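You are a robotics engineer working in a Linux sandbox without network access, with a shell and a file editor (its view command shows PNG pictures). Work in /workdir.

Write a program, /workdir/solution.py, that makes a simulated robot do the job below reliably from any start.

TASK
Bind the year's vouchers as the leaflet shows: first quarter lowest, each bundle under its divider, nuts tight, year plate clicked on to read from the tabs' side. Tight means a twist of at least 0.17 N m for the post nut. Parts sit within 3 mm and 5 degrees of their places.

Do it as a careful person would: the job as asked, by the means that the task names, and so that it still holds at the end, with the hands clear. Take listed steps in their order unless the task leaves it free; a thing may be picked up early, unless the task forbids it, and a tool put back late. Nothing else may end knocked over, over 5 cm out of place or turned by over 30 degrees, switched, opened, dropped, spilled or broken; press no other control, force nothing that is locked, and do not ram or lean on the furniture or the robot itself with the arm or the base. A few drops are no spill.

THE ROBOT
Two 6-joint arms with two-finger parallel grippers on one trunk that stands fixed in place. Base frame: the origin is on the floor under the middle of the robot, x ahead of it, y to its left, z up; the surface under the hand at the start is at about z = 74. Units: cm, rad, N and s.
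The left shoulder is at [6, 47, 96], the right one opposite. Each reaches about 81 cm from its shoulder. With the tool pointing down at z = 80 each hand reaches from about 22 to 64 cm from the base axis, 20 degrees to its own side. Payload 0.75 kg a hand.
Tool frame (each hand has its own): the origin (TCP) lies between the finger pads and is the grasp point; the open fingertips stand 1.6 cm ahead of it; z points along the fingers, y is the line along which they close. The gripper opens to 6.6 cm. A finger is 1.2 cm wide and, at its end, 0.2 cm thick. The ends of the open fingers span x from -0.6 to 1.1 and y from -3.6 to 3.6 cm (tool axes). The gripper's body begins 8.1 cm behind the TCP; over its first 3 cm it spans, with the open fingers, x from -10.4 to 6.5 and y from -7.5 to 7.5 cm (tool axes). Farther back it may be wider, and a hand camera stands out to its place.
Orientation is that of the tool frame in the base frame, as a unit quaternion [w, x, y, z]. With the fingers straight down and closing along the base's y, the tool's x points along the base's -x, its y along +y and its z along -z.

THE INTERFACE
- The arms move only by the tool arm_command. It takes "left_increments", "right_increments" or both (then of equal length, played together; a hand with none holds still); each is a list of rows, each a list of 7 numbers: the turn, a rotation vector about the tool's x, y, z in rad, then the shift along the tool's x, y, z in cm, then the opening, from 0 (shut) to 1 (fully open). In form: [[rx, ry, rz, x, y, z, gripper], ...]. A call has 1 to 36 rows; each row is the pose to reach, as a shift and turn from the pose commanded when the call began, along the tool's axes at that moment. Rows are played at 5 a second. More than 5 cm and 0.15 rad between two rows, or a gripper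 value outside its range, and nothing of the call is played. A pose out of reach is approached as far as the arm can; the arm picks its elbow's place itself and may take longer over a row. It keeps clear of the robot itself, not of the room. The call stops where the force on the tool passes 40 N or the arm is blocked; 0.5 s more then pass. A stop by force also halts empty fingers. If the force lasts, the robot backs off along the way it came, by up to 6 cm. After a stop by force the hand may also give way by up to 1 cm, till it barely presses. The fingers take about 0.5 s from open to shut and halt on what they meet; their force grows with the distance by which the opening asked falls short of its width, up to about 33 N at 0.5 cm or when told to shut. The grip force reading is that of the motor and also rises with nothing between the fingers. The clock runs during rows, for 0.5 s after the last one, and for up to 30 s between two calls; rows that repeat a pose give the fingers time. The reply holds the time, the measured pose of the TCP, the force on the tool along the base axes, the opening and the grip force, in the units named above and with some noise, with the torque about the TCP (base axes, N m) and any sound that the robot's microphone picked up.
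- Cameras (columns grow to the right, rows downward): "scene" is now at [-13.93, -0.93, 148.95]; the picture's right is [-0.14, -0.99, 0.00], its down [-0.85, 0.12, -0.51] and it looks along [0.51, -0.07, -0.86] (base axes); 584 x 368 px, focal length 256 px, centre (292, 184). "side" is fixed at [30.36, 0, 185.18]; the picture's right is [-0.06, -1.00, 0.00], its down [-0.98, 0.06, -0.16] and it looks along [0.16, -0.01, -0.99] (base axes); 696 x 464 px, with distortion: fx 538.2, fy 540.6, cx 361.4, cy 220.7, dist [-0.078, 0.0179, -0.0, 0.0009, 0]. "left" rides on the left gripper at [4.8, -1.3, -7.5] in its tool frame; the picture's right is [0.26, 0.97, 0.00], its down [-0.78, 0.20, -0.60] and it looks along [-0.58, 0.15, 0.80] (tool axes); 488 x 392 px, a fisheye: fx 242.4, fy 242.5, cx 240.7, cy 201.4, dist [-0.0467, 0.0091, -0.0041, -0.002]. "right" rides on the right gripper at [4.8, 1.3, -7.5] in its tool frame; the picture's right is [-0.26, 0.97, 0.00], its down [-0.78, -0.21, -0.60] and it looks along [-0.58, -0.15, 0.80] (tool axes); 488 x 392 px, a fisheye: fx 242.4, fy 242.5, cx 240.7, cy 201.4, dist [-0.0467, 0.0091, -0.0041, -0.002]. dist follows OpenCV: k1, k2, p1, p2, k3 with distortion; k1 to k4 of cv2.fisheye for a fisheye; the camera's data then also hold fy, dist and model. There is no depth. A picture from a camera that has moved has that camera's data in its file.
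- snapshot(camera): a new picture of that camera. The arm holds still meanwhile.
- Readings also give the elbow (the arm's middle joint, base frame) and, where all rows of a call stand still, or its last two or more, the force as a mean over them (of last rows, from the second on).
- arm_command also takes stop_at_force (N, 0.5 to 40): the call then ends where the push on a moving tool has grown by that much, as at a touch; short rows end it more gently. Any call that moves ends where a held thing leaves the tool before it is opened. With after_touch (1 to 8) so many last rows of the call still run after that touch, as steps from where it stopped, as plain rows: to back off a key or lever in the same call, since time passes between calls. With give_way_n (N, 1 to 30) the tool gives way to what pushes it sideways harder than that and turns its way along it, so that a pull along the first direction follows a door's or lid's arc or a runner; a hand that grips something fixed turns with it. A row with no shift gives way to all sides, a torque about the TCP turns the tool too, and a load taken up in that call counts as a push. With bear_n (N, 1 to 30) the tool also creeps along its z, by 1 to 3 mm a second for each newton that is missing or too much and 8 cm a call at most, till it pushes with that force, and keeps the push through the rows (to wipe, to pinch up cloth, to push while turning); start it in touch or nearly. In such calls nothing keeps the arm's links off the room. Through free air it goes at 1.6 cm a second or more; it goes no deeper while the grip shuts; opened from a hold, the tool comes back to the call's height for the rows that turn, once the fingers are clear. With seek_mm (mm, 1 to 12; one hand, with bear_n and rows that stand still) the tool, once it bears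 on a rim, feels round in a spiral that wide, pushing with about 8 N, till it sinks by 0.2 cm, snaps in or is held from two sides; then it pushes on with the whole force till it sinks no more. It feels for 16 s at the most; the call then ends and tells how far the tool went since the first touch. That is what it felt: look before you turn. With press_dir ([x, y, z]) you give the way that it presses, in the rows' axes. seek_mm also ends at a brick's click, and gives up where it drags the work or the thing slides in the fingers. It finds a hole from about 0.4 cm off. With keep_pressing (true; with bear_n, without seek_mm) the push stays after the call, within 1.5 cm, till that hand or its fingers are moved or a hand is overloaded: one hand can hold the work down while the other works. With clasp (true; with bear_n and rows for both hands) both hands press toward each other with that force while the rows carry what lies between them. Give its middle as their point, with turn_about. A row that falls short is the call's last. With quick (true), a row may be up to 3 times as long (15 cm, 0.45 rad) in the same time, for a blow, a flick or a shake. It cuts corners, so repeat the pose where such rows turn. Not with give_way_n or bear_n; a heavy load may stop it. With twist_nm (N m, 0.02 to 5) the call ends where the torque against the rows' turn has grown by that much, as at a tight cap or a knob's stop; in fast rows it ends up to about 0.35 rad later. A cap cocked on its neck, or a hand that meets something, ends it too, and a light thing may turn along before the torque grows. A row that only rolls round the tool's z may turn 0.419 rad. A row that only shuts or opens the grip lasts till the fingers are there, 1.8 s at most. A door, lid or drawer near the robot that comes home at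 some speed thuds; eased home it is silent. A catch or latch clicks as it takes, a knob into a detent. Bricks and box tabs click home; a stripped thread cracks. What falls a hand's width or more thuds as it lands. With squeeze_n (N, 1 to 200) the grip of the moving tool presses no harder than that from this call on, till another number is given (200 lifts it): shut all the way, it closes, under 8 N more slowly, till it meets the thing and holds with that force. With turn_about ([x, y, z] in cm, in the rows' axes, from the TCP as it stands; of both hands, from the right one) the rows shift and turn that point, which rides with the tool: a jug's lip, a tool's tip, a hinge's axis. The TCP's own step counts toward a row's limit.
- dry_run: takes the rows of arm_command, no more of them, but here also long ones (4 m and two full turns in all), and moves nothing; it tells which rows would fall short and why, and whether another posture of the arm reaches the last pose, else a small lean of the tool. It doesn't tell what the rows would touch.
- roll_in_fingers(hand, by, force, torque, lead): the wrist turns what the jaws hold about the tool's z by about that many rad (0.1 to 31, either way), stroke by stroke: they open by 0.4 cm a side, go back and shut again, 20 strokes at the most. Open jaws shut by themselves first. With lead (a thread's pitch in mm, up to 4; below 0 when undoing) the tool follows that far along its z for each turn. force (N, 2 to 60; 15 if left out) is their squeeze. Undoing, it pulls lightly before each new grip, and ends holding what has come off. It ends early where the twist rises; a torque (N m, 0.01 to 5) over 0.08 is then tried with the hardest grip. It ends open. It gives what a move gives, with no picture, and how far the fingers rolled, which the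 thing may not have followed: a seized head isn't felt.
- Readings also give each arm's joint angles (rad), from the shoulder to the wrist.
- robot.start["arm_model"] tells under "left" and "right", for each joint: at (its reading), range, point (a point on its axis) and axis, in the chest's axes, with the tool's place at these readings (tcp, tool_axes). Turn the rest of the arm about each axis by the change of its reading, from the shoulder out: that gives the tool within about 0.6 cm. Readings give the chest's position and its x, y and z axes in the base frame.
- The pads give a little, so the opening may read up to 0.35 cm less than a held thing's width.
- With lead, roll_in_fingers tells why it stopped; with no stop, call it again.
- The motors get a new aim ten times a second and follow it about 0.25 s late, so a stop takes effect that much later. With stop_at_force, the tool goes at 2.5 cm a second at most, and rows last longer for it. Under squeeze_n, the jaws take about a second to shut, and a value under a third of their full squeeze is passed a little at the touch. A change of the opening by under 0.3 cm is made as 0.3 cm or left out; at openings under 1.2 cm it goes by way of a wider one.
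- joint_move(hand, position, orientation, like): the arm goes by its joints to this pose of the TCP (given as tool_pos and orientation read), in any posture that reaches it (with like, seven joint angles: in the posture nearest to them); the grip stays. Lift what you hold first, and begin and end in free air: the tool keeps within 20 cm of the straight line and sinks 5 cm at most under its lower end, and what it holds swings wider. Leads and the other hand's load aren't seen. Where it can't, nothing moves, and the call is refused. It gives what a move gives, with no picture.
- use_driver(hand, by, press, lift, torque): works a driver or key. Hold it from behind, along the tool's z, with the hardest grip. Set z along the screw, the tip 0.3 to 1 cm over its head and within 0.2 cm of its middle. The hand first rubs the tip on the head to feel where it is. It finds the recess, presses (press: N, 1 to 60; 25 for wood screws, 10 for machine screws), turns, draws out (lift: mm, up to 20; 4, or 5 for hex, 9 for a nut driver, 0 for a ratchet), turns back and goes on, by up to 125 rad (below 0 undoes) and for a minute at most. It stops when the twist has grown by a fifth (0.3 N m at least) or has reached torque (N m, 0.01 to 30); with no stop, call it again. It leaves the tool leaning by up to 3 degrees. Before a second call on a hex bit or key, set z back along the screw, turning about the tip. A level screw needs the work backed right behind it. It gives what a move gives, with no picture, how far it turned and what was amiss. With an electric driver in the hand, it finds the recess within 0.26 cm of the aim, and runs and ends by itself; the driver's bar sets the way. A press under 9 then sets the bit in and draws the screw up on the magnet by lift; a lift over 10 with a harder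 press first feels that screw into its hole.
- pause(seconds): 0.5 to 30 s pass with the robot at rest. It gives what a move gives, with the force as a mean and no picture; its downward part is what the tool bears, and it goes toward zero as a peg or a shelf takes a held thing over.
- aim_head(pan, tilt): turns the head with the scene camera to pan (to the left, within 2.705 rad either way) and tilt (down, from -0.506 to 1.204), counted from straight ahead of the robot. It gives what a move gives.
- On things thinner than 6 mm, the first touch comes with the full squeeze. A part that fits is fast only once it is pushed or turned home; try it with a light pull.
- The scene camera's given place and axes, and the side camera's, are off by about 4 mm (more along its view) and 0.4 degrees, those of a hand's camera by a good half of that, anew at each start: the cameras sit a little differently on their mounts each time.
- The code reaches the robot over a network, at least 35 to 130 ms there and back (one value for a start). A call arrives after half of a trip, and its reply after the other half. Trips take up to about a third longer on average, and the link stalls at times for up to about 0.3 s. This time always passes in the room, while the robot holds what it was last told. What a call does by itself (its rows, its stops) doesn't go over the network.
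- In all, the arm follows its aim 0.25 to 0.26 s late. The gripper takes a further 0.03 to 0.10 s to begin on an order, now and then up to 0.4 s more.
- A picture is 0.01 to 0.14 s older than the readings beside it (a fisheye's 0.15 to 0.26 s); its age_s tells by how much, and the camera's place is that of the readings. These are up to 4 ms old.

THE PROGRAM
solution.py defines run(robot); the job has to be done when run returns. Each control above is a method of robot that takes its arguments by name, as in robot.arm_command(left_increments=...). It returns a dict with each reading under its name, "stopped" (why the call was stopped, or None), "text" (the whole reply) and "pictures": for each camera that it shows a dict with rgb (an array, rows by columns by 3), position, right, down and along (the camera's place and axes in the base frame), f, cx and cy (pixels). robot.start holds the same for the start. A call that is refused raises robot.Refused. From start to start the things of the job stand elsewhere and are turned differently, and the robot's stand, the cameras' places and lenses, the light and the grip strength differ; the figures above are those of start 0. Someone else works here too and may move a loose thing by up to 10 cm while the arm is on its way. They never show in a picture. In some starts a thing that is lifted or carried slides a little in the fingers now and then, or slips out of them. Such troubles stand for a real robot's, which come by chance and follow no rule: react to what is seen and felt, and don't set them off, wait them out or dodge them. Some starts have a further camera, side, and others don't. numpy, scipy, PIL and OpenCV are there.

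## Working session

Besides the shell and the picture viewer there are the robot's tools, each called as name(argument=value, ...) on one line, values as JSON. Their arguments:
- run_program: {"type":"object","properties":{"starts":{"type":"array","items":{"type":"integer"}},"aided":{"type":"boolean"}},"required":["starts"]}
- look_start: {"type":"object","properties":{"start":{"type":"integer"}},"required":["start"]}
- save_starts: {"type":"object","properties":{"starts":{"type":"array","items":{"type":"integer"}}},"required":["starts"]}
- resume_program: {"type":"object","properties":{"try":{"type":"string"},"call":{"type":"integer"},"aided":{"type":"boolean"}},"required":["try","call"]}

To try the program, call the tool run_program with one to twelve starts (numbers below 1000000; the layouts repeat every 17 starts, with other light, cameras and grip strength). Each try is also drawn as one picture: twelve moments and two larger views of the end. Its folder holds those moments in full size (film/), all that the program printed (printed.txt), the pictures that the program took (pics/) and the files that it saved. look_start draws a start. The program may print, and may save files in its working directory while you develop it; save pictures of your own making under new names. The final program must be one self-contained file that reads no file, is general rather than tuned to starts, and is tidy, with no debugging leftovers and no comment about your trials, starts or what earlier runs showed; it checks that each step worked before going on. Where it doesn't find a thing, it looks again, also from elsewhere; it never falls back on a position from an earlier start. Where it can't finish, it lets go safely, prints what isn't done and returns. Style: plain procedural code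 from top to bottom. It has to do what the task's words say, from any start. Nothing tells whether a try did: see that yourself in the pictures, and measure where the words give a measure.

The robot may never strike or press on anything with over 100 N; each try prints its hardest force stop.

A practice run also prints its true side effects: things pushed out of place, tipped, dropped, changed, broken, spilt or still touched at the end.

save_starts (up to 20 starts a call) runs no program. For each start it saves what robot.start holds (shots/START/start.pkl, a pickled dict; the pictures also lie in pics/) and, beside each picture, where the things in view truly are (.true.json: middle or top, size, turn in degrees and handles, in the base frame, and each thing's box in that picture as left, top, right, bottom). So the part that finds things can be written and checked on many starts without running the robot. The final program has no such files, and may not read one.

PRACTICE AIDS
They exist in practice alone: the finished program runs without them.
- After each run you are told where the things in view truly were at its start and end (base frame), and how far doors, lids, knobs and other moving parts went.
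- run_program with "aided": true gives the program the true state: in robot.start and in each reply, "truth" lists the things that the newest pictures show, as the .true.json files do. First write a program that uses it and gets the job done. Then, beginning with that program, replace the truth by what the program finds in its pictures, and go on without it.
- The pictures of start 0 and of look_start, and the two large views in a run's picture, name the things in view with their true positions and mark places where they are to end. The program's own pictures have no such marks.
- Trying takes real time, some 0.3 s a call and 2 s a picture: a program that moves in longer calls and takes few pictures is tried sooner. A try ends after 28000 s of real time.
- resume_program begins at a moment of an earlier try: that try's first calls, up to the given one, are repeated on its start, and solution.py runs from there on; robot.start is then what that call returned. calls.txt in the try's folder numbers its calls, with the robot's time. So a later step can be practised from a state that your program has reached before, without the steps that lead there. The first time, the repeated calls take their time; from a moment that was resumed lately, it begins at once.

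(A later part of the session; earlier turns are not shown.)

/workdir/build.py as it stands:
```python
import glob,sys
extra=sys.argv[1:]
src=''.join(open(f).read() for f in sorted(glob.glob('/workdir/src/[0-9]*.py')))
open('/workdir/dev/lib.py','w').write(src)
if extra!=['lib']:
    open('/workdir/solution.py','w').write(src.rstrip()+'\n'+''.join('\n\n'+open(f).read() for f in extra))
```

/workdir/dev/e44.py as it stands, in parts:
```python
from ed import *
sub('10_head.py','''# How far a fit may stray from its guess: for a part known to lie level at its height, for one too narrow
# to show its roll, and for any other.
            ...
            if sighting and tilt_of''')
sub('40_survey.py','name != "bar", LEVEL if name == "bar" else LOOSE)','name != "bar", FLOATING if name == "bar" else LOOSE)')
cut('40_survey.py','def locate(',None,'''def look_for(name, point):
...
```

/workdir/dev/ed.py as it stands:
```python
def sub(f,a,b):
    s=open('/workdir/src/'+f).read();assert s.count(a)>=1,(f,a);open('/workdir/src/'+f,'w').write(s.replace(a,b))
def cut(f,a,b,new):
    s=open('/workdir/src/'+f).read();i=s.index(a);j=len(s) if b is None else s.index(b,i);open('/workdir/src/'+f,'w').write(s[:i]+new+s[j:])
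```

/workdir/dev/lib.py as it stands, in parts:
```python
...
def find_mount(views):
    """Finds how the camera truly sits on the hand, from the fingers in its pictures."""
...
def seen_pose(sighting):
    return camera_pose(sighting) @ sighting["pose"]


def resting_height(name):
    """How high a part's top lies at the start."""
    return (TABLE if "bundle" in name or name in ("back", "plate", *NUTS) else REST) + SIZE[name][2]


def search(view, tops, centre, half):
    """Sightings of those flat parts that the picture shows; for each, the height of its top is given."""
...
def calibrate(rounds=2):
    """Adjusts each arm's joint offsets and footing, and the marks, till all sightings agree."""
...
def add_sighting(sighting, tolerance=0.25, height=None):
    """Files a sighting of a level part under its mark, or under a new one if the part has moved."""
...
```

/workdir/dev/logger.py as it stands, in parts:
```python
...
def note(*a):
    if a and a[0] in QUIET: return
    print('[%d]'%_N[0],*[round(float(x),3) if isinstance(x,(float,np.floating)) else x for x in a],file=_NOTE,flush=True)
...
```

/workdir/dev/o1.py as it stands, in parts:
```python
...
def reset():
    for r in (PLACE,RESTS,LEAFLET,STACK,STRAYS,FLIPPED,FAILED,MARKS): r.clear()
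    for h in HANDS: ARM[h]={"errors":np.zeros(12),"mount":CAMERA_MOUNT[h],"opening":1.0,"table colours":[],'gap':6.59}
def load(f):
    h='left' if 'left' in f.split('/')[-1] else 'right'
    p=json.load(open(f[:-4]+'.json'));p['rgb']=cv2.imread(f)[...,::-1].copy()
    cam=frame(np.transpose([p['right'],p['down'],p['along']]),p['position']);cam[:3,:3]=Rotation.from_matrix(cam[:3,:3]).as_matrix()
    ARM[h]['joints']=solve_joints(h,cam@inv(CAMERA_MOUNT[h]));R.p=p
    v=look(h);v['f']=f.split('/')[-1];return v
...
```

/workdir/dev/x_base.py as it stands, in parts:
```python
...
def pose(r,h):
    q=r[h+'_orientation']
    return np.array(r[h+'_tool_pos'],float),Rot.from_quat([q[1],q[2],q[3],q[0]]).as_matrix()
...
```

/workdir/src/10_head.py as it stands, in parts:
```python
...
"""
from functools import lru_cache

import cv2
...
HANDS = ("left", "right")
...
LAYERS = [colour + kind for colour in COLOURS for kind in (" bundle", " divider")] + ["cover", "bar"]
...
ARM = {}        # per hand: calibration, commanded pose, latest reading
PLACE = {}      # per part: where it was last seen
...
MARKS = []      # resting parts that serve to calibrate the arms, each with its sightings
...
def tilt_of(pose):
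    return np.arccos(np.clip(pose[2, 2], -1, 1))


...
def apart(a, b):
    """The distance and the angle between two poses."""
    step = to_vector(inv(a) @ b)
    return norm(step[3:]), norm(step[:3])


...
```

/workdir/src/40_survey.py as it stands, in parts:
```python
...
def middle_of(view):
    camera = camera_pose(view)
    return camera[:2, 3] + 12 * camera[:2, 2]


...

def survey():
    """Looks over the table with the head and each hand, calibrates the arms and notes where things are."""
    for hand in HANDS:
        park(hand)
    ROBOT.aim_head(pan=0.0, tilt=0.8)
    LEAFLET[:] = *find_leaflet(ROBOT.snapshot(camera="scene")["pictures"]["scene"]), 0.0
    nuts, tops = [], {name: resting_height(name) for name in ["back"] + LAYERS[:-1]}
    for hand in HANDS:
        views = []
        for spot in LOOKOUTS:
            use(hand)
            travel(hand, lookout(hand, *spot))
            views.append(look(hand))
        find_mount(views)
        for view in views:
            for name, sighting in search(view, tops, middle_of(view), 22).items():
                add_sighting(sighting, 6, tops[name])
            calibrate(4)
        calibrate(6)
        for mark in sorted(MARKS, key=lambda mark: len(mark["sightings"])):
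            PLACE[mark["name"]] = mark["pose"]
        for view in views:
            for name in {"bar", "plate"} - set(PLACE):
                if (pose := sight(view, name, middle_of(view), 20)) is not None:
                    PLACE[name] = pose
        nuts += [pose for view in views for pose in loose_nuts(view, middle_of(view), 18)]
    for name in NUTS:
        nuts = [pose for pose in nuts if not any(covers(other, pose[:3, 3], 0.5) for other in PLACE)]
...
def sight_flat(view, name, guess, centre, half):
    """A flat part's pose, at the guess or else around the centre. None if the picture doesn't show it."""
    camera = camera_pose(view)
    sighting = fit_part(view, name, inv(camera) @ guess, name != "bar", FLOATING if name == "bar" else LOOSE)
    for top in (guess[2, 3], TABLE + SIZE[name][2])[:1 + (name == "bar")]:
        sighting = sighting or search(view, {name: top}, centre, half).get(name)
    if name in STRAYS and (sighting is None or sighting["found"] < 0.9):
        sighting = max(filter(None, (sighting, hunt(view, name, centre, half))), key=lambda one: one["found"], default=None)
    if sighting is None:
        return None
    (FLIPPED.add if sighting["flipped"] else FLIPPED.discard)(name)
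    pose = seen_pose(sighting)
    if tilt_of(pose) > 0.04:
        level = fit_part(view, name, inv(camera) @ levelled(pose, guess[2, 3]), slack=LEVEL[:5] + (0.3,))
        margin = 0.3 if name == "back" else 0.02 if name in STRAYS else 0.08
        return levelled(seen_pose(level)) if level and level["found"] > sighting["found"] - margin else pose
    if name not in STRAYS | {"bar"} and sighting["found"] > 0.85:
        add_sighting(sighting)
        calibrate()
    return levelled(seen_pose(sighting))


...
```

```bash
cd /workdir; cat > /tmp/e3.py <<'EOF'
import sys; sys.path.insert(0,'/workdir/dev')
from ed import *
sub('40_survey.py','''def survey():
''','''def mark_parts(views, tops):
    """Calibrates an arm on the flat parts in its pictures, and makes marks of those that then lie as they should.

    The first round takes the clear sightings all at once, so that a false one is outvoted.
    """
    earlier = deepcopy(MARKS)
    sightings = [one for view in views for one in search(view, tops, middle_of(view), 22).values()]
    for sighting in [one for one in sightings if one["found"] > 0.85] or sightings:
        add_sighting(sighting, 6, tops[sighting["name"]])
    calibrate(10)
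    MARKS[:] = earlier
    for view in views:
        for name, sighting in search(view, tops, middle_of(view), 22).items():
            note('mark', name, sighting['found'], tilt_of(seen_pose(sighting)), seen_pose(sighting)[2, 3] - tops[name])
            if tilt_of(seen_pose(sighting)) < 0.1 and abs(seen_pose(sighting)[2, 3] - tops[name]) < 1.5:
                add_sighting(sighting, 6, tops[name])
    calibrate(6)


def survey():
''')
sub('40_survey.py','''        for view in views:
            for name, sighting in search(view, tops, middle_of(view), 22).items():
                add_sighting(sighting, 6, tops[name])
            calibrate(4)
        calibrate(6)
        for mark in sorted''','''        mark_parts(views, tops)
        for mark in sorted''')
sub('10_head.py','from functools import lru_cache\n','from copy import deepcopy\nfrom functools import lru_cache\n')
EOF
python3 /tmp/e3.py; python3 build.py lib; cd dev; nproc; cat > o2.py <<'EOF'
from o1 import *
import multiprocessing as mp,os
cv2.setNumThreads(1)
tops={name:resting_height(name) for name in ['back']+LAYERS[:-1]}
def go(d):
    res=[];notes=[]
    lib.note=lambda *a:notes.append(a)
    for new in (0,1):
        reset();info=[]
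        for h in HANDS:
            views=[load(f) for f in sorted(glob.glob(d+'/pics/*_%s.png'%h))[1:8]]
            find_mount(views)
            if new:
                a=lib.add_sighting;cnt=[]
                c=lib.calibrate
                def cal(r): info.append(sum(s['hand']==h for m in MARKS for s in m['sightings']));c(r)
                lib.calibrate=cal;mark_parts(views,tops);lib.calibrate=c
            else:
                for v in views:
                    for n,x in search(v,tops,middle_of(v),22).items(): add_sighting(x,6,tops[n])
                    calibrate(4)
                calibrate(6);info.append(sum(s['hand']==h for m in MARKS for s in m['sightings']))
            for m in sorted(MARKS,key=lambda m:len(m['sightings'])): PLACE[m['name']]=m['pose']
        res.append((dict(PLACE),np.r_[ARM['left']['errors'],ARM['right']['errors']],info,len(MARKS)))
    (p0,e0,i0,m0),(p1,e1,i1,m1)=res
    dm=max([apart(p0[n],p1[n])[0] for n in set(p0)&set(p1)])
    odd=[(a[1],round(float(a[2]),2),round(float(a[3]),2),round(float(a[4]),1)) for a in notes if a[3]>0.05 or abs(a[4])>0.8]
    return '%s old%s m%d miss%s | new%s m%d miss%s | d %.2f de %.3f %s'%(os.path.basename(d),i0,m0,sorted(set(tops)-set(p0)),i1,m1,sorted(set(tops)-set(p1)),dm,np.abs(e0-e1)[[0,1,2,3,4,5,12,13,14,15,16,17]].max(),odd)
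if __name__=='__main__':
    ds=[d for p in sys.argv[1:] for d in sorted(glob.glob('/workdir/runs/'+p)) if os.path.exists(d+'/pics/044_right.png') or len(glob.glob(d+'/pics/*_right.png'))>8]
    with mp.Pool(os.cpu_count()) as P:
        for r in P.imap(go,ds): print(r,flush=True)
EOF
time OMP_NUM_THREADS=1 OPENBLAS_NUM_THREADS=1 timeout 500 python3 o2.py '040*' '037*' '034*'
```

```text
2
040_start500 old[14, 15] m10 miss[] | new[14, 15, 16, 15] m10 miss[] | d 0.03 de 0.002 [('green divider', 0.94, 0.07, 0.4), ('green divider', 0.89, 0.06, -0.6)]
040_start501 old[16, 12] m10 miss[] | new[15, 18, 13, 12] m10 miss[] | d 0.07 de 0.002 [('cover', 0.82, 0.03, -1.4), ('red bundle', 0.93, 0.09, -0.0), ('yellow bundle', 0.99, 0.05, -1.2)]
040_start502 old[1, 14] m8 miss['blue divider', 'red divider'] | new[13, 14, 16, 17] m10 miss[] | d 75.62 de 0.081 [('cover', 0.83, 0.07, -0.7), ('green divider', 0.81, 0.1, -1.8)]
040_start503 old[19, 9] m9 miss['yellow divider'] | new[20, 21, 10, 9] m10 miss[] | d 0.05 de 0.002 [('yellow bundle', 0.99, 0.05, 1.1), ('blue bundle', 0.97, 0.04, -0.8), ('blue bundle', 1.0, 0.04, -1.3)]
040_start504 old[12, 12] m10 miss[] | new[12, 12, 12, 11] m10 miss[] | d 0.13 de 0.002 []
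040_start505 old[19, 8] m10 miss[] | new[17, 19, 8, 9] m10 miss[] | d 0.97 de 0.001 [('green bundle', 0.94, 0.14, 0.9), ('cover', 0.82, 0.08, 0.3)]
037_start102 old[16, 18] m11 miss[] | new[14, 15, 16, 17] m10 miss[] | d 0.07 de 0.004 [('red divider', 0.93, 0.04, -1.0), ('red divider', 0.74, 0.22, -0.5), ('red bundle', 0.95, 0.05, 0.0), ('blue bundle', 0.89, 0.09, 1.0)]
037_start103 old[18, 12] m10 miss[] | new[18, 17, 12, 12] m10 miss[] | d 0.01 de 0.001 [('cover', 0.93, 0.07, 0.0), ('yellow bundle', 1.0, 0.05, -1.1)]
037_start104 old[18, 10] m11 miss[] | new[17, 17, 10, 10] m10 miss[] | d 0.01 de 0.001 [('blue bundle', 0.97, 0.05, 1.1)]
037_start106 old[18, 12] m10 miss[] | new[17, 17, 13, 12] m10 miss[] | d 0.02 de 0.002 [('green divider', 0.91, 0.09, 1.3), ('yellow bundle', 0.96, 0.07, -0.9)]
037_start107 old[16, 14] m10 miss[] | new[17, 16, 14, 13] m9 miss['green bundle'] | d 0.04 de 0.003 [('green bundle', 0.88, 0.14, 0.1)]
037_start109 old[16, 15] m10 miss[] | new[13, 16, 16, 15] m10 miss[] | d 0.06 de 0.004 [('yellow bundle', 0.97, 0.05, 0.9), ('cover', 0.83, 0.04, -1.3), ('red divider', 0.73, 0.24, -0.9)]
037_start110 old[18, 13] m10 miss[] | new[17, 20, 13, 13] m10 miss[] | d 0.02 de 0.002 [('cover', 0.84, 0.03, -0.8), ('green bundle', 0.99, 0.03, -1.0)]
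037_start112 old[21, 4] m10 miss[] | new[19, 18, 3, 5] m9 miss['yellow divider'] | d 0.43 de 0.015 [('yellow bundle', 0.92, 0.11, 2.7), ('yellow bundle', 0.96, 0.08, 1.7), ('red bundle', 0.79, 0.13, 1.1), ('blue bundle', 1.0, 0.06, -1.3)]
037_start113 old[14, 12] m10 miss[] | new[14, 12, 11, 11] m10 miss[] | d 0.12 de 0.001 []
037_start114 old[18, 8] m10 miss[] | new[17, 16, 8, 8] m9 miss['green bundle'] | d 0.04 de 0.002 [('green bundle', 0.91, 0.15, 0.3), ('cover', 0.82, 0.08, 0.1)]
037_start117 old[17, 10] m10 miss[] | new[17, 16, 9, 9] m9 miss['yellow bundle'] | d 0.07 de 0.002 [('red bundle', 0.97, 0.09, -1.4), ('red bundle', 0.93, 0.05, -0.5), ('yellow bundle', 0.84, 0.17, 1.1), ('red bundle', 1.0, 0.07, -0.6), ('blue bundle', 1.0, 0.04, -1.1)]
037_start118 old[17, 10] m10 miss[] | new[16, 16, 12, 11] m10 miss[] | d 0.03 de 0.002 [('blue divider', 0.91, 0.05, 0.1), ('yellow bundle', 0.88, 0.22, 0.4), ('green divider', 0.85, 0.06, 0.4)]
034_start20 old[14, 14] m11 miss[] | new[10, 14, 14, 14] m10 miss[] | d 0.04 de 0.001 [('green divider', 0.92, 0.05, 0.4), ('red divider', 0.76, 0.24, -0.8)]
034_start23 old[17, 10] m10 miss[] | new[16, 15, 10, 10] m10 miss[] | d 0.09 de 0.008 [('cover', 0.73, 0.03, -1.5)]
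034_start26 old[14, 16] m10 miss[] | new[12, 15, 14, 16] m10 miss[] | d 0.07 de 0.001 [('cover', 0.92, 0.07, -0.0), ('red divider', 0.92, 0.04, -1.0)]
034_start30 old[13, 18] m10 miss[] | new[13, 12, 18, 18] m10 miss[] | d 0.04 de 0.001 [('red divider', 0.9, 0.1, 1.6)]
034_start31 old[18, 15] m11 miss[] | new[14, 16, 13, 15] m10 miss[] | d 0.07 de 0.002 [('green divider', 0.88, 0.05, 0.3), ('yellow bundle', 0.86, 0.07, 1.8), ('red divider', 0.73, 0.22, -1.0), ('back', 0.8, 0.1, 1.1)]
034_start46 old[19, 7] m10 miss[] | new[17, 18, 7, 7] m9 miss['green bundle'] | d 0.29 de 0.002 [('green bundle', 0.94, 0.14, 0.5), ('cover', 0.84, 0.07, -0.0), ('yellow bundle', 0.98, 0.06, -1.3)]
real	4m3.683s
user	7m58.004s
sys	0m1.486s
```

```bash
cd /workdir; cat > /tmp/e4.py <<'EOF'
import sys; sys.path.insert(0,'/workdir/dev')
from ed import *
sub('40_survey.py','''            if tilt_of(seen_pose(sighting)) < 0.1 and abs(seen_pose(sighting)[2, 3] - tops[name]) < 1.5:
''','''            pose = seen_pose(sighting)
            if sighting["found"] > 0.85 or tilt_of(pose) < 0.1 and abs(pose[2, 3] - tops[name]) < 1.5:
''')
sub('40_survey.py','''and makes marks of those that then lie as they should.

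    The first round takes the clear sightings all at once, so that a false one is outvoted.
''','''and makes marks of them.

    The first round takes the clear sightings all at once, so that a false one is outvoted. The second
    looks again, and also takes those unclear ones that now lie level at the right height.
''')
EOF
python3 /tmp/e4.py; python3 build.py lib; cd dev; OMP_NUM_THREADS=1 OPENBLAS_NUM_THREADS=1 timeout 500 python3 o2.py '040_start502' '037_start107' '037_start112' '037_start117' | cut -c1-150; cd ..; python3 final.py; cp solution.py dev/final_v2.py; diff dev/final_v1.py solution.py; python3 -B -c "import solution"
```

```text
040_start502 old[1, 14] m8 miss['blue divider', 'red divider'] | new[13, 14, 16, 17] m10 miss[] | d 75.62 de 0.081 [('cover', 0.83, 0.07, -0.7), ('gre
037_start107 old[16, 14] m10 miss[] | new[17, 16, 14, 14] m10 miss[] | d 0.46 de 0.002 [('green bundle', 0.88, 0.14, 0.1)]
037_start112 old[21, 4] m10 miss[] | new[19, 20, 3, 5] m9 miss['yellow divider'] | d 0.42 de 0.015 [('yellow bundle', 0.92, 0.11, 2.7), ('yellow bundl
037_start117 old[17, 10] m10 miss[] | new[17, 16, 9, 9] m9 miss['yellow bundle'] | d 0.07 de 0.002 [('red bundle', 0.97, 0.09, -1.4), ('red bundle', 0
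unused top {'run'}
wake unused {'ROBOT'}
2152 lines; longest 148
5a6
> from copy import deepcopy
1115a1117,1136
> def mark_parts(views, tops):
>     """Calibrates an arm on the flat parts in its pictures, and makes marks of them.
> 
>     The first round takes the clear sightings all at once, so that a false one is outvoted. The second
>     looks again, and also takes those unclear ones that now lie level at the right height.
>     """
>     earlier = deepcopy(MARKS)
>     sightings = [one for view in views for one in search(view, tops, middle_of(view), 22).values()]
>     for sighting in [one for one in sightings if one["found"] > 0.85] or sightings:
>         add_sighting(sighting, 6, tops[sighting["name"]])
>     calibrate(10)
>     MARKS[:] = earlier
>     for view in views:
>         for name, sighting in search(view, tops, middle_of(view), 22).items():
>             pose = seen_pose(sighting)
>             if sighting["found"] > 0.85 or tilt_of(pose) < 0.1 and abs(pose[2, 3] - tops[name]) < 1.5:
>                 add_sighting(sighting, 6, tops[name])
>     calibrate(6)
> 
> 
1130,1134c1151
<         for view in views:
<             for name, sighting in search(view, tops, middle_of(view), 22).items():
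<                 add_sighting(sighting, 6, tops[name])
<             calibrate(4)
<         calibrate(6)
---
>         mark_parts(views, tops)
```

run_program(starts=[506,507,508,509,510,519], aided=false)

```text
start 506: the program ran to its end; ended at 1936 s after 950 calls; force stops 0; side effects: none; picture: runs/041_start506/film.png
truly, at the start (base frame, cm): binder back middle [36.5, -12.5, 78.1], turned -43.0 degrees; red voucher bundle middle [52.2, -52.0, 74.5], turned -152.0 degrees; first quarter divider middle [40.7, 15.4, 75.3], turned -168.0 degrees; yellow voucher bundle middle [65.1, -13.0, 74.7], turned -70.0 degrees; second quarter divider middle [64.6, 10.6, 75.3], turned 164.0 degrees; green voucher bundle middle [62.7, -39.5, 74.5], turned 14.0 degrees; third quarter divider middle [42.8, 5.4, 75.3], turned -168.0 degrees; blue voucher bundle middle [36.9, -31.2, 74.6], turned -30.0 degrees; fourth quarter divider middle [38.6, 25.4, 75.3], turned -168.0 degrees; binder cover middle [67.2, 19.7, 75.6], turned 164.0 degrees; clamp bar middle [69.2, 26.6, 75.4], turned 164.0 degrees; post nut middle [51.4, -37.2, 74.6], turned 129.0 degrees; post nut middle [54.9, -26.8, 74.6], turned 152.0 degrees; year plate middle [73.9, -53.2, 74.4], turned -46.0 degrees; long card rest middle [40.8, 14.9, 74.6], turned -78.0 degrees
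truly, at the end (base frame, cm): binder back middle [26.3, -0.6, 78.1], turned 87.0 degrees; red voucher bundle middle [26.2, -0.7, 75.0], turned 87.0 degrees; first quarter divider middle [26.9, -0.6, 75.7], turned 87.0 degrees; yellow voucher bundle middle [26.3, -0.7, 76.5], turned 87.0 degrees; second quarter divider middle [26.9, -0.7, 77.3], turned 87.0 degrees; green voucher bundle middle [26.2, -0.6, 77.8], turned 87.0 degrees; third quarter divider middle [26.8, -0.7, 78.4], turned 88.0 degrees; blue voucher bundle middle [26.3, -0.7, 79.2], turned 88.0 degrees; fourth quarter divider middle [26.8, -0.6, 79.9], turned 88.0 degrees; binder cover middle [26.2, -0.7, 80.5], turned 87.0 degrees; clamp bar middle [24.5, -0.6, 80.7], turned 88.0 degrees; post nut middle [24.6, 3.0, 81.6], turned 26.0 degrees; post nut middle [24.3, -4.0, 81.6], turned 65.0 degrees; year plate middle [27.5, -0.8, 80.9], turned 86.0 degrees; long card rest middle [40.8, 14.9, 74.6], turned -78.0 degrees
All layers and both nuts are on, and the plate has snapped on.
The first nut took a twist of 0.27 N m.
The second nut took a twist of 0.27 N m.

start 507: the program ran to its end; ended at 1816 s after 907 calls; force stops 0; side effects: none; picture: runs/041_start507/film.png
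truly, at the start (base frame, cm): binder back middle [39.0, -7.1, 78.1], turned 81.0 degrees; red voucher bundle middle [66.4, -44.4, 74.5], turned 24.0 degrees; first quarter divider middle [45.8, 17.2, 75.3], turned -177.0 degrees; yellow voucher bundle middle [62.9, -14.4, 74.7], turned 160.0 degrees; second quarter divider middle [64.0, 12.0, 75.3], turned 174.0 degrees; green voucher bundle middle [60.2, -2.3, 74.5], turned 1.0 degrees; third quarter divider middle [46.4, 7.0, 75.3], turned -177.0 degrees; blue voucher bundle middle [37.6, -28.3, 74.6], turned 6.0 degrees; fourth quarter divider middle [45.3, 27.4, 75.3], turned -177.0 degrees; binder cover middle [65.0, 21.4, 75.6], turned 174.0 degrees; clamp bar middle [65.7, 28.5, 75.4], turned 174.0 degrees; post nut middle [45.0, -40.9, 74.6], turned 142.0 degrees; post nut middle [61.6, -32.1, 74.6], turned -54.0 degrees; year plate middle [48.8, -29.8, 74.4], turned -59.0 degrees; long card rest middle [45.9, 16.6, 74.6], turned -87.0 degrees; short card rest middle [64.6, 18.4, 74.6], turned -96.0 degrees
truly, at the end (base frame, cm): binder back middle [28.2, -0.9, 78.1], turned 84.0 degrees; red voucher bundle middle [28.2, -0.8, 75.0], turned 84.0 degrees; first quarter divider middle [28.7, -0.9, 75.7], turned 84.0 degrees; yellow voucher bundle middle [28.1, -0.9, 76.5], turned 84.0 degrees; second quarter divider middle [28.7, -1.0, 77.2], turned 84.0 degrees; green voucher bundle middle [28.1, -0.9, 77.8], turned 84.0 degrees; third quarter divider middle [28.7, -0.9, 78.4], turned 84.0 degrees; blue voucher bundle middle [28.3, -0.8, 79.2], turned 84.0 degrees; fourth quarter divider middle [28.7, -0.9, 79.9], turned 84.0 degrees; binder cover middle [28.3, -0.8, 80.5], turned 84.0 degrees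; clamp bar middle [26.4, -0.6, 80.6], turned 84.0 degrees; post nut middle [26.0, -4.1, 81.6], turned 57.0 degrees; post nut middle [26.8, 2.8, 81.5], turned 105.0 degrees; year plate middle [29.6, -1.0, 80.9], turned 84.0 degrees; long card rest middle [45.8, 16.7, 74.6], turned -87.0 degrees
Setback with the blue divider: the blue divider does not go over the posts.
All layers and both nuts are on, and the plate has snapped on.
The first nut took a twist of 0.27 N m.
The second nut took a twist of 0.27 N m.

start 508: the program ran to its end; ended at 1835 s after 864 calls; force stops 0; side effects: none; picture: runs/041_start508/film.png
truly, at the start (base frame, cm): binder back middle [42.2, -3.4, 78.1], turned -44.0 degrees; red voucher bundle middle [43.3, -27.2, 74.5], turned -3.0 degrees; first quarter divider middle [43.6, 28.5, 75.3], turned 163.0 degrees; yellow voucher bundle middle [68.2, -16.0, 74.7], turned 64.0 degrees; second quarter divider middle [65.2, 30.2, 75.3], turned -177.0 degrees; green voucher bundle middle [66.0, 6.5, 74.5], turned -145.0 degrees; third quarter divider middle [40.5, 18.7, 75.3], turned 163.0 degrees; blue voucher bundle middle [48.7, -16.6, 74.6], turned -1.0 degrees; fourth quarter divider middle [46.6, 38.2, 75.3], turned 163.0 degrees; binder cover middle [64.8, 39.7, 75.6], turned -177.0 degrees; clamp bar middle [64.4, 46.9, 75.4], turned -177.0 degrees; post nut middle [31.6, -7.1, 74.6], turned -102.0 degrees; post nut middle [57.2, -42.1, 74.6], turned 31.0 degrees; year plate middle [70.2, -31.1, 74.4], turned 102.0 degrees; long card rest middle [43.4, 27.9, 74.6], turned -107.0 degrees
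truly, at the end (base frame, cm): binder back middle [26.3, 4.5, 78.1], turned 89.0 degrees; red voucher bundle middle [26.3, 4.6, 75.0], turned 89.0 degrees; first quarter divider middle [26.9, 4.6, 75.7], turned 88.0 degrees; yellow voucher bundle middle [26.3, 4.5, 76.5], turned 89.0 degrees; second quarter divider middle [26.9, 4.5, 77.3], turned 88.0 degrees; green voucher bundle middle [26.4, 4.5, 77.8], turned 89.0 degrees; third quarter divider middle [26.8, 4.5, 78.4], turned 89.0 degrees; blue voucher bundle middle [26.3, 4.5, 79.2], turned 89.0 degrees; fourth quarter divider middle [26.9, 4.6, 79.9], turned 88.0 degrees; binder cover middle [26.4, 4.5, 80.5], turned 89.0 degrees; clamp bar middle [24.6, 4.6, 80.7], turned 89.0 degrees; post nut middle [24.4, 1.1, 81.6], turned 89.0 degrees; post nut middle [24.6, 8.1, 81.6], turned 26.0 degrees; year plate middle [27.7, 4.5, 80.9], turned 88.0 degrees; long card rest middle [43.4, 27.9, 74.6], turned -107.0 degrees; short card rest middle [64.9, 36.7, 74.6], turned -87.0 degrees
All layers and both nuts are on, and the plate has snapped on.
The first nut took a twist of 0.27 N m.
The second nut took a twist of 0.27 N m.

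start 509: the program ran to its end; ended at 1544 s after 765 calls; force stops 0; side effects: none; picture: runs/041_start509/film.png
truly, at the start (base frame, cm): binder back middle [40.4, -8.9, 78.1], turned 163.0 degrees; red voucher bundle middle [35.3, -43.3, 74.5], turned -86.0 degrees; first quarter divider middle [39.8, 22.4, 75.3], turned 171.0 degrees; yellow voucher bundle middle [49.6, -22.9, 74.7], turned -144.0 degrees; second quarter divider middle [67.4, 18.9, 75.3], turned -176.0 degrees; green voucher bundle middle [65.7, -17.8, 74.5], turned -49.0 degrees; third quarter divider middle [38.2, 12.3, 75.3], turned 171.0 degrees; blue voucher bundle middle [58.3, -2.3, 74.6], turned -178.0 degrees; fourth quarter divider middle [41.5, 32.5, 75.3], turned 171.0 degrees; binder cover middle [66.7, 28.3, 75.6], turned -176.0 degrees; clamp bar middle [66.1, 35.5, 75.4], turned -176.0 degrees; post nut middle [50.1, -45.9, 74.6], turned 61.0 degrees; post nut middle [28.1, -13.7, 74.6], turned 127.0 degrees; year plate middle [54.3, -34.5, 74.4], turned -98.0 degrees; long card rest middle [39.8, 21.8, 74.6], turned -99.0 degrees
truly, at the end (base frame, cm): binder back middle [25.6, -1.6, 78.1], turned 89.0 degrees; red voucher bundle middle [25.6, -1.6, 75.0], turned 89.0 degrees; first quarter divider middle [26.1, -1.6, 75.7], turned 89.0 degrees; yellow voucher bundle middle [25.6, -1.6, 76.5], turned 89.0 degrees; second quarter divider middle [26.1, -1.6, 77.2], turned 90.0 degrees; green voucher bundle middle [25.7, -1.6, 77.8], turned 90.0 degrees; third quarter divider middle [26.2, -1.7, 78.4], turned 89.0 degrees; blue voucher bundle middle [25.6, -1.7, 79.2], turned 89.0 degrees; fourth quarter divider middle [26.1, -1.6, 79.9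], turned 90.0 degrees; binder cover middle [25.6, -1.7, 80.5], turned 90.0 degrees; clamp bar middle [23.9, -1.7, 80.7], turned 89.0 degrees; post nut middle [23.8, -5.1, 81.6], turned -24.0 degrees; post nut middle [23.8, 1.9, 81.6], turned -52.0 degrees; year plate middle [26.9, -1.7, 80.9], turned 90.0 degrees; long card rest middle [39.7, 21.9, 74.6], turned -99.0 degrees
All layers and both nuts are on, and the plate has snapped on.
The first nut took a twist of 0.27 N m.
The second nut took a twist of 0.27 N m.

start 510: the program ran to its end; ended at 2091 s after 1061 calls; force stops 0; side effects: none; picture: runs/041_start510/film.png
truly, at the start (base frame, cm): binder back middle [48.3, -9.2, 78.1], turned -88.0 degrees; red voucher bundle middle [42.3, -38.3, 74.5], turned 47.0 degrees; first quarter divider middle [42.8, 15.8, 75.3], turned 177.0 degrees; yellow voucher bundle middle [61.9, -5.7, 74.7], turned 169.0 degrees; second quarter divider middle [64.9, 11.0, 75.3], turned -178.0 degrees; green voucher bundle middle [62.1, -24.5, 74.5], turned 75.0 degrees; third quarter divider middle [42.2, 5.6, 75.3], turned 177.0 degrees; blue voucher bundle middle [34.0, -10.1, 74.6], turned -42.0 degrees; fourth quarter divider middle [43.4, 26.0, 75.3], turned 177.0 degrees; binder cover middle [64.7, 20.5, 75.6], turned -178.0 degrees; clamp bar middle [64.5, 27.7, 75.4], turned -178.0 degrees; post nut middle [60.9, -45.7, 74.6], turned -90.0 degrees; post nut middle [48.8, -24.0, 74.6], turned -176.0 degrees; year plate middle [66.4, -48.6, 74.4], turned 35.0 degrees; long card rest middle [42.7, 15.3, 74.6], turned -93.0 degrees; short card rest middle [64.8, 17.5, 74.6], turned -88.0 degrees
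truly, at the end (base frame, cm): binder back middle [25.8, -2.1, 78.1], turned 85.0 degrees; red voucher bundle middle [25.9, -2.2, 75.0], turned 85.0 degrees; first quarter divider middle [26.4, -2.2, 75.7], turned 85.0 degrees; yellow voucher bundle middle [25.8, -2.2, 76.5], turned 85.0 degrees; second quarter divider middle [26.3, -2.1, 77.2], turned 85.0 degrees; green voucher bundle middle [25.8, -2.2, 77.8], turned 85.0 degrees; third quarter divider middle [26.3, -2.1, 78.4], turned 85.0 degrees; blue voucher bundle middle [25.8, -2.1, 79.2], turned 85.0 degrees; fourth quarter divider middle [26.3, -2.2, 79.9], turned 85.0 degrees; binder cover middle [25.9, -2.1, 80.5], turned 85.0 degrees; clamp bar middle [24.0, -2.0, 80.6], turned 85.0 degrees; post nut middle [23.7, -5.4, 81.6], turned 167.0 degrees; post nut middle [24.4, 1.5, 81.5], turned 21.0 degrees; year plate middle [27.2, -2.2, 80.9], turned 85.0 degrees; long card rest middle [42.7, 15.3, 74.6], turned -94.0 degrees
Setback with the back: the right arm was stopped: stopped in row 17 (right hand): the held thing left the tool; the commanded pose is now the measured one.
Setback with the yellow bundle: the place for the yellow bundle can't be made out.
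All layers and both nuts are on, and the plate has snapped on.
The first nut took a twist of 0.24 N m.
The second nut took a twist of 0.27 N m.

start 519: the program ran to its end; ended at 1857 s after 879 calls; force stops 0; side effects: none; picture: runs/041_start519/film.png
truly, at the start (base frame, cm): binder back middle [42.2, -10.1, 78.1], turned 169.0 degrees; red voucher bundle middle [45.6, -44.3, 74.5], turned -3.0 degrees; first quarter divider middle [45.5, 14.0, 75.3], turned 168.0 degrees; yellow voucher bundle middle [59.9, -18.0, 74.7], turned 1.0 degrees; second quarter divider middle [64.6, 7.4, 75.3], turned -179.0 degrees; green voucher bundle middle [62.4, -45.6, 74.5], turned -165.0 degrees; third quarter divider middle [43.4, 4.0, 75.3], turned 168.0 degrees; blue voucher bundle middle [42.5, -32.2, 74.6], turned -1.0 degrees; fourth quarter divider middle [47.7, 24.0, 75.3], turned 168.0 degrees; binder cover middle [64.4, 16.8, 75.6], turned -179.0 degrees; clamp bar middle [64.3, 24.0, 75.4], turned -179.0 degrees; post nut middle [77.1, -45.7, 74.6], turned 158.0 degrees; post nut middle [57.0, -26.0, 74.6], turned -161.0 degrees; year plate middle [66.6, -55.8, 74.4], turned -160.0 degrees; long card rest middle [45.4, 13.5, 74.6], turned -102.0 degrees; short card rest middle [64.5, 13.8, 74.6], turned -89.0 degrees
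truly, at the end (base frame, cm): binder back middle [27.0, -2.8, 78.1], turned 83.0 degrees; red voucher bundle middle [27.0, -2.7, 75.0], turned 83.0 degrees; first quarter divider middle [27.6, -2.7, 75.7], turned 83.0 degrees; yellow voucher bundle middle [27.1, -2.8, 76.5], turned 84.0 degrees; second quarter divider middle [27.6, -2.9, 77.2], turned 83.0 degrees; green voucher bundle middle [27.0, -2.8, 77.8], turned 83.0 degrees; third quarter divider middle [27.6, -2.9, 78.4], turned 83.0 degrees; blue voucher bundle middle [27.0, -2.8, 79.2], turned 83.0 degrees; fourth quarter divider middle [27.7, -2.8, 79.9], turned 83.0 degrees; binder cover middle [27.1, -2.7, 80.5], turned 83.0 degrees; clamp bar middle [25.3, -2.6, 80.6], turned 84.0 degrees; post nut middle [25.7, 0.9, 81.5], turned -9.0 degrees; post nut middle [24.8, -6.0, 81.6], turned 67.0 degrees; year plate middle [28.4, -2.8, 80.9], turned 83.0 degrees; long card rest middle [45.4, 13.6, 74.6], turned -102.0 degrees
Setback with the red bundle: the right arm was stopped: stopped in row 8 (right hand): the held thing left the tool; the commanded pose is now the measured one.
Setback with the green bundle: the right arm was stopped: stopped in row 8 (right hand): the held thing left the tool; the commanded pose is now the measured one.
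Setback with the green divider: the left arm was stopped: stopped in row 11 (left hand): the held thing left the tool; the commanded pose is now the measured one.
Setback with the blue bundle: the right arm was stopped: stopped in row 6 (right hand): the held thing left the tool; the commanded pose is now the measured one.
Setback with the second nut: the second nut can't be taken.
Setback with the second nut: the second nut can't be taken.
Setback with the second nut: the second nut can't be taken.
All layers and both nuts are on, and the plate has snapped on.
The first nut took a twist of 0.27 N m.
The second nut took a twist of 0.27 N m.
```

```bash
cd /workdir; cmp solution.py dev/final_v2.py && echo same; ls runs | tail -8; tail -n +560 runs/041_start519/calls.txt | awk '{print $1,$2,$4}' | grep -c snapshot
```

```text
same
040_start504
040_start505
041_start506
041_start507
041_start508
041_start509
041_start510
041_start519
59
```

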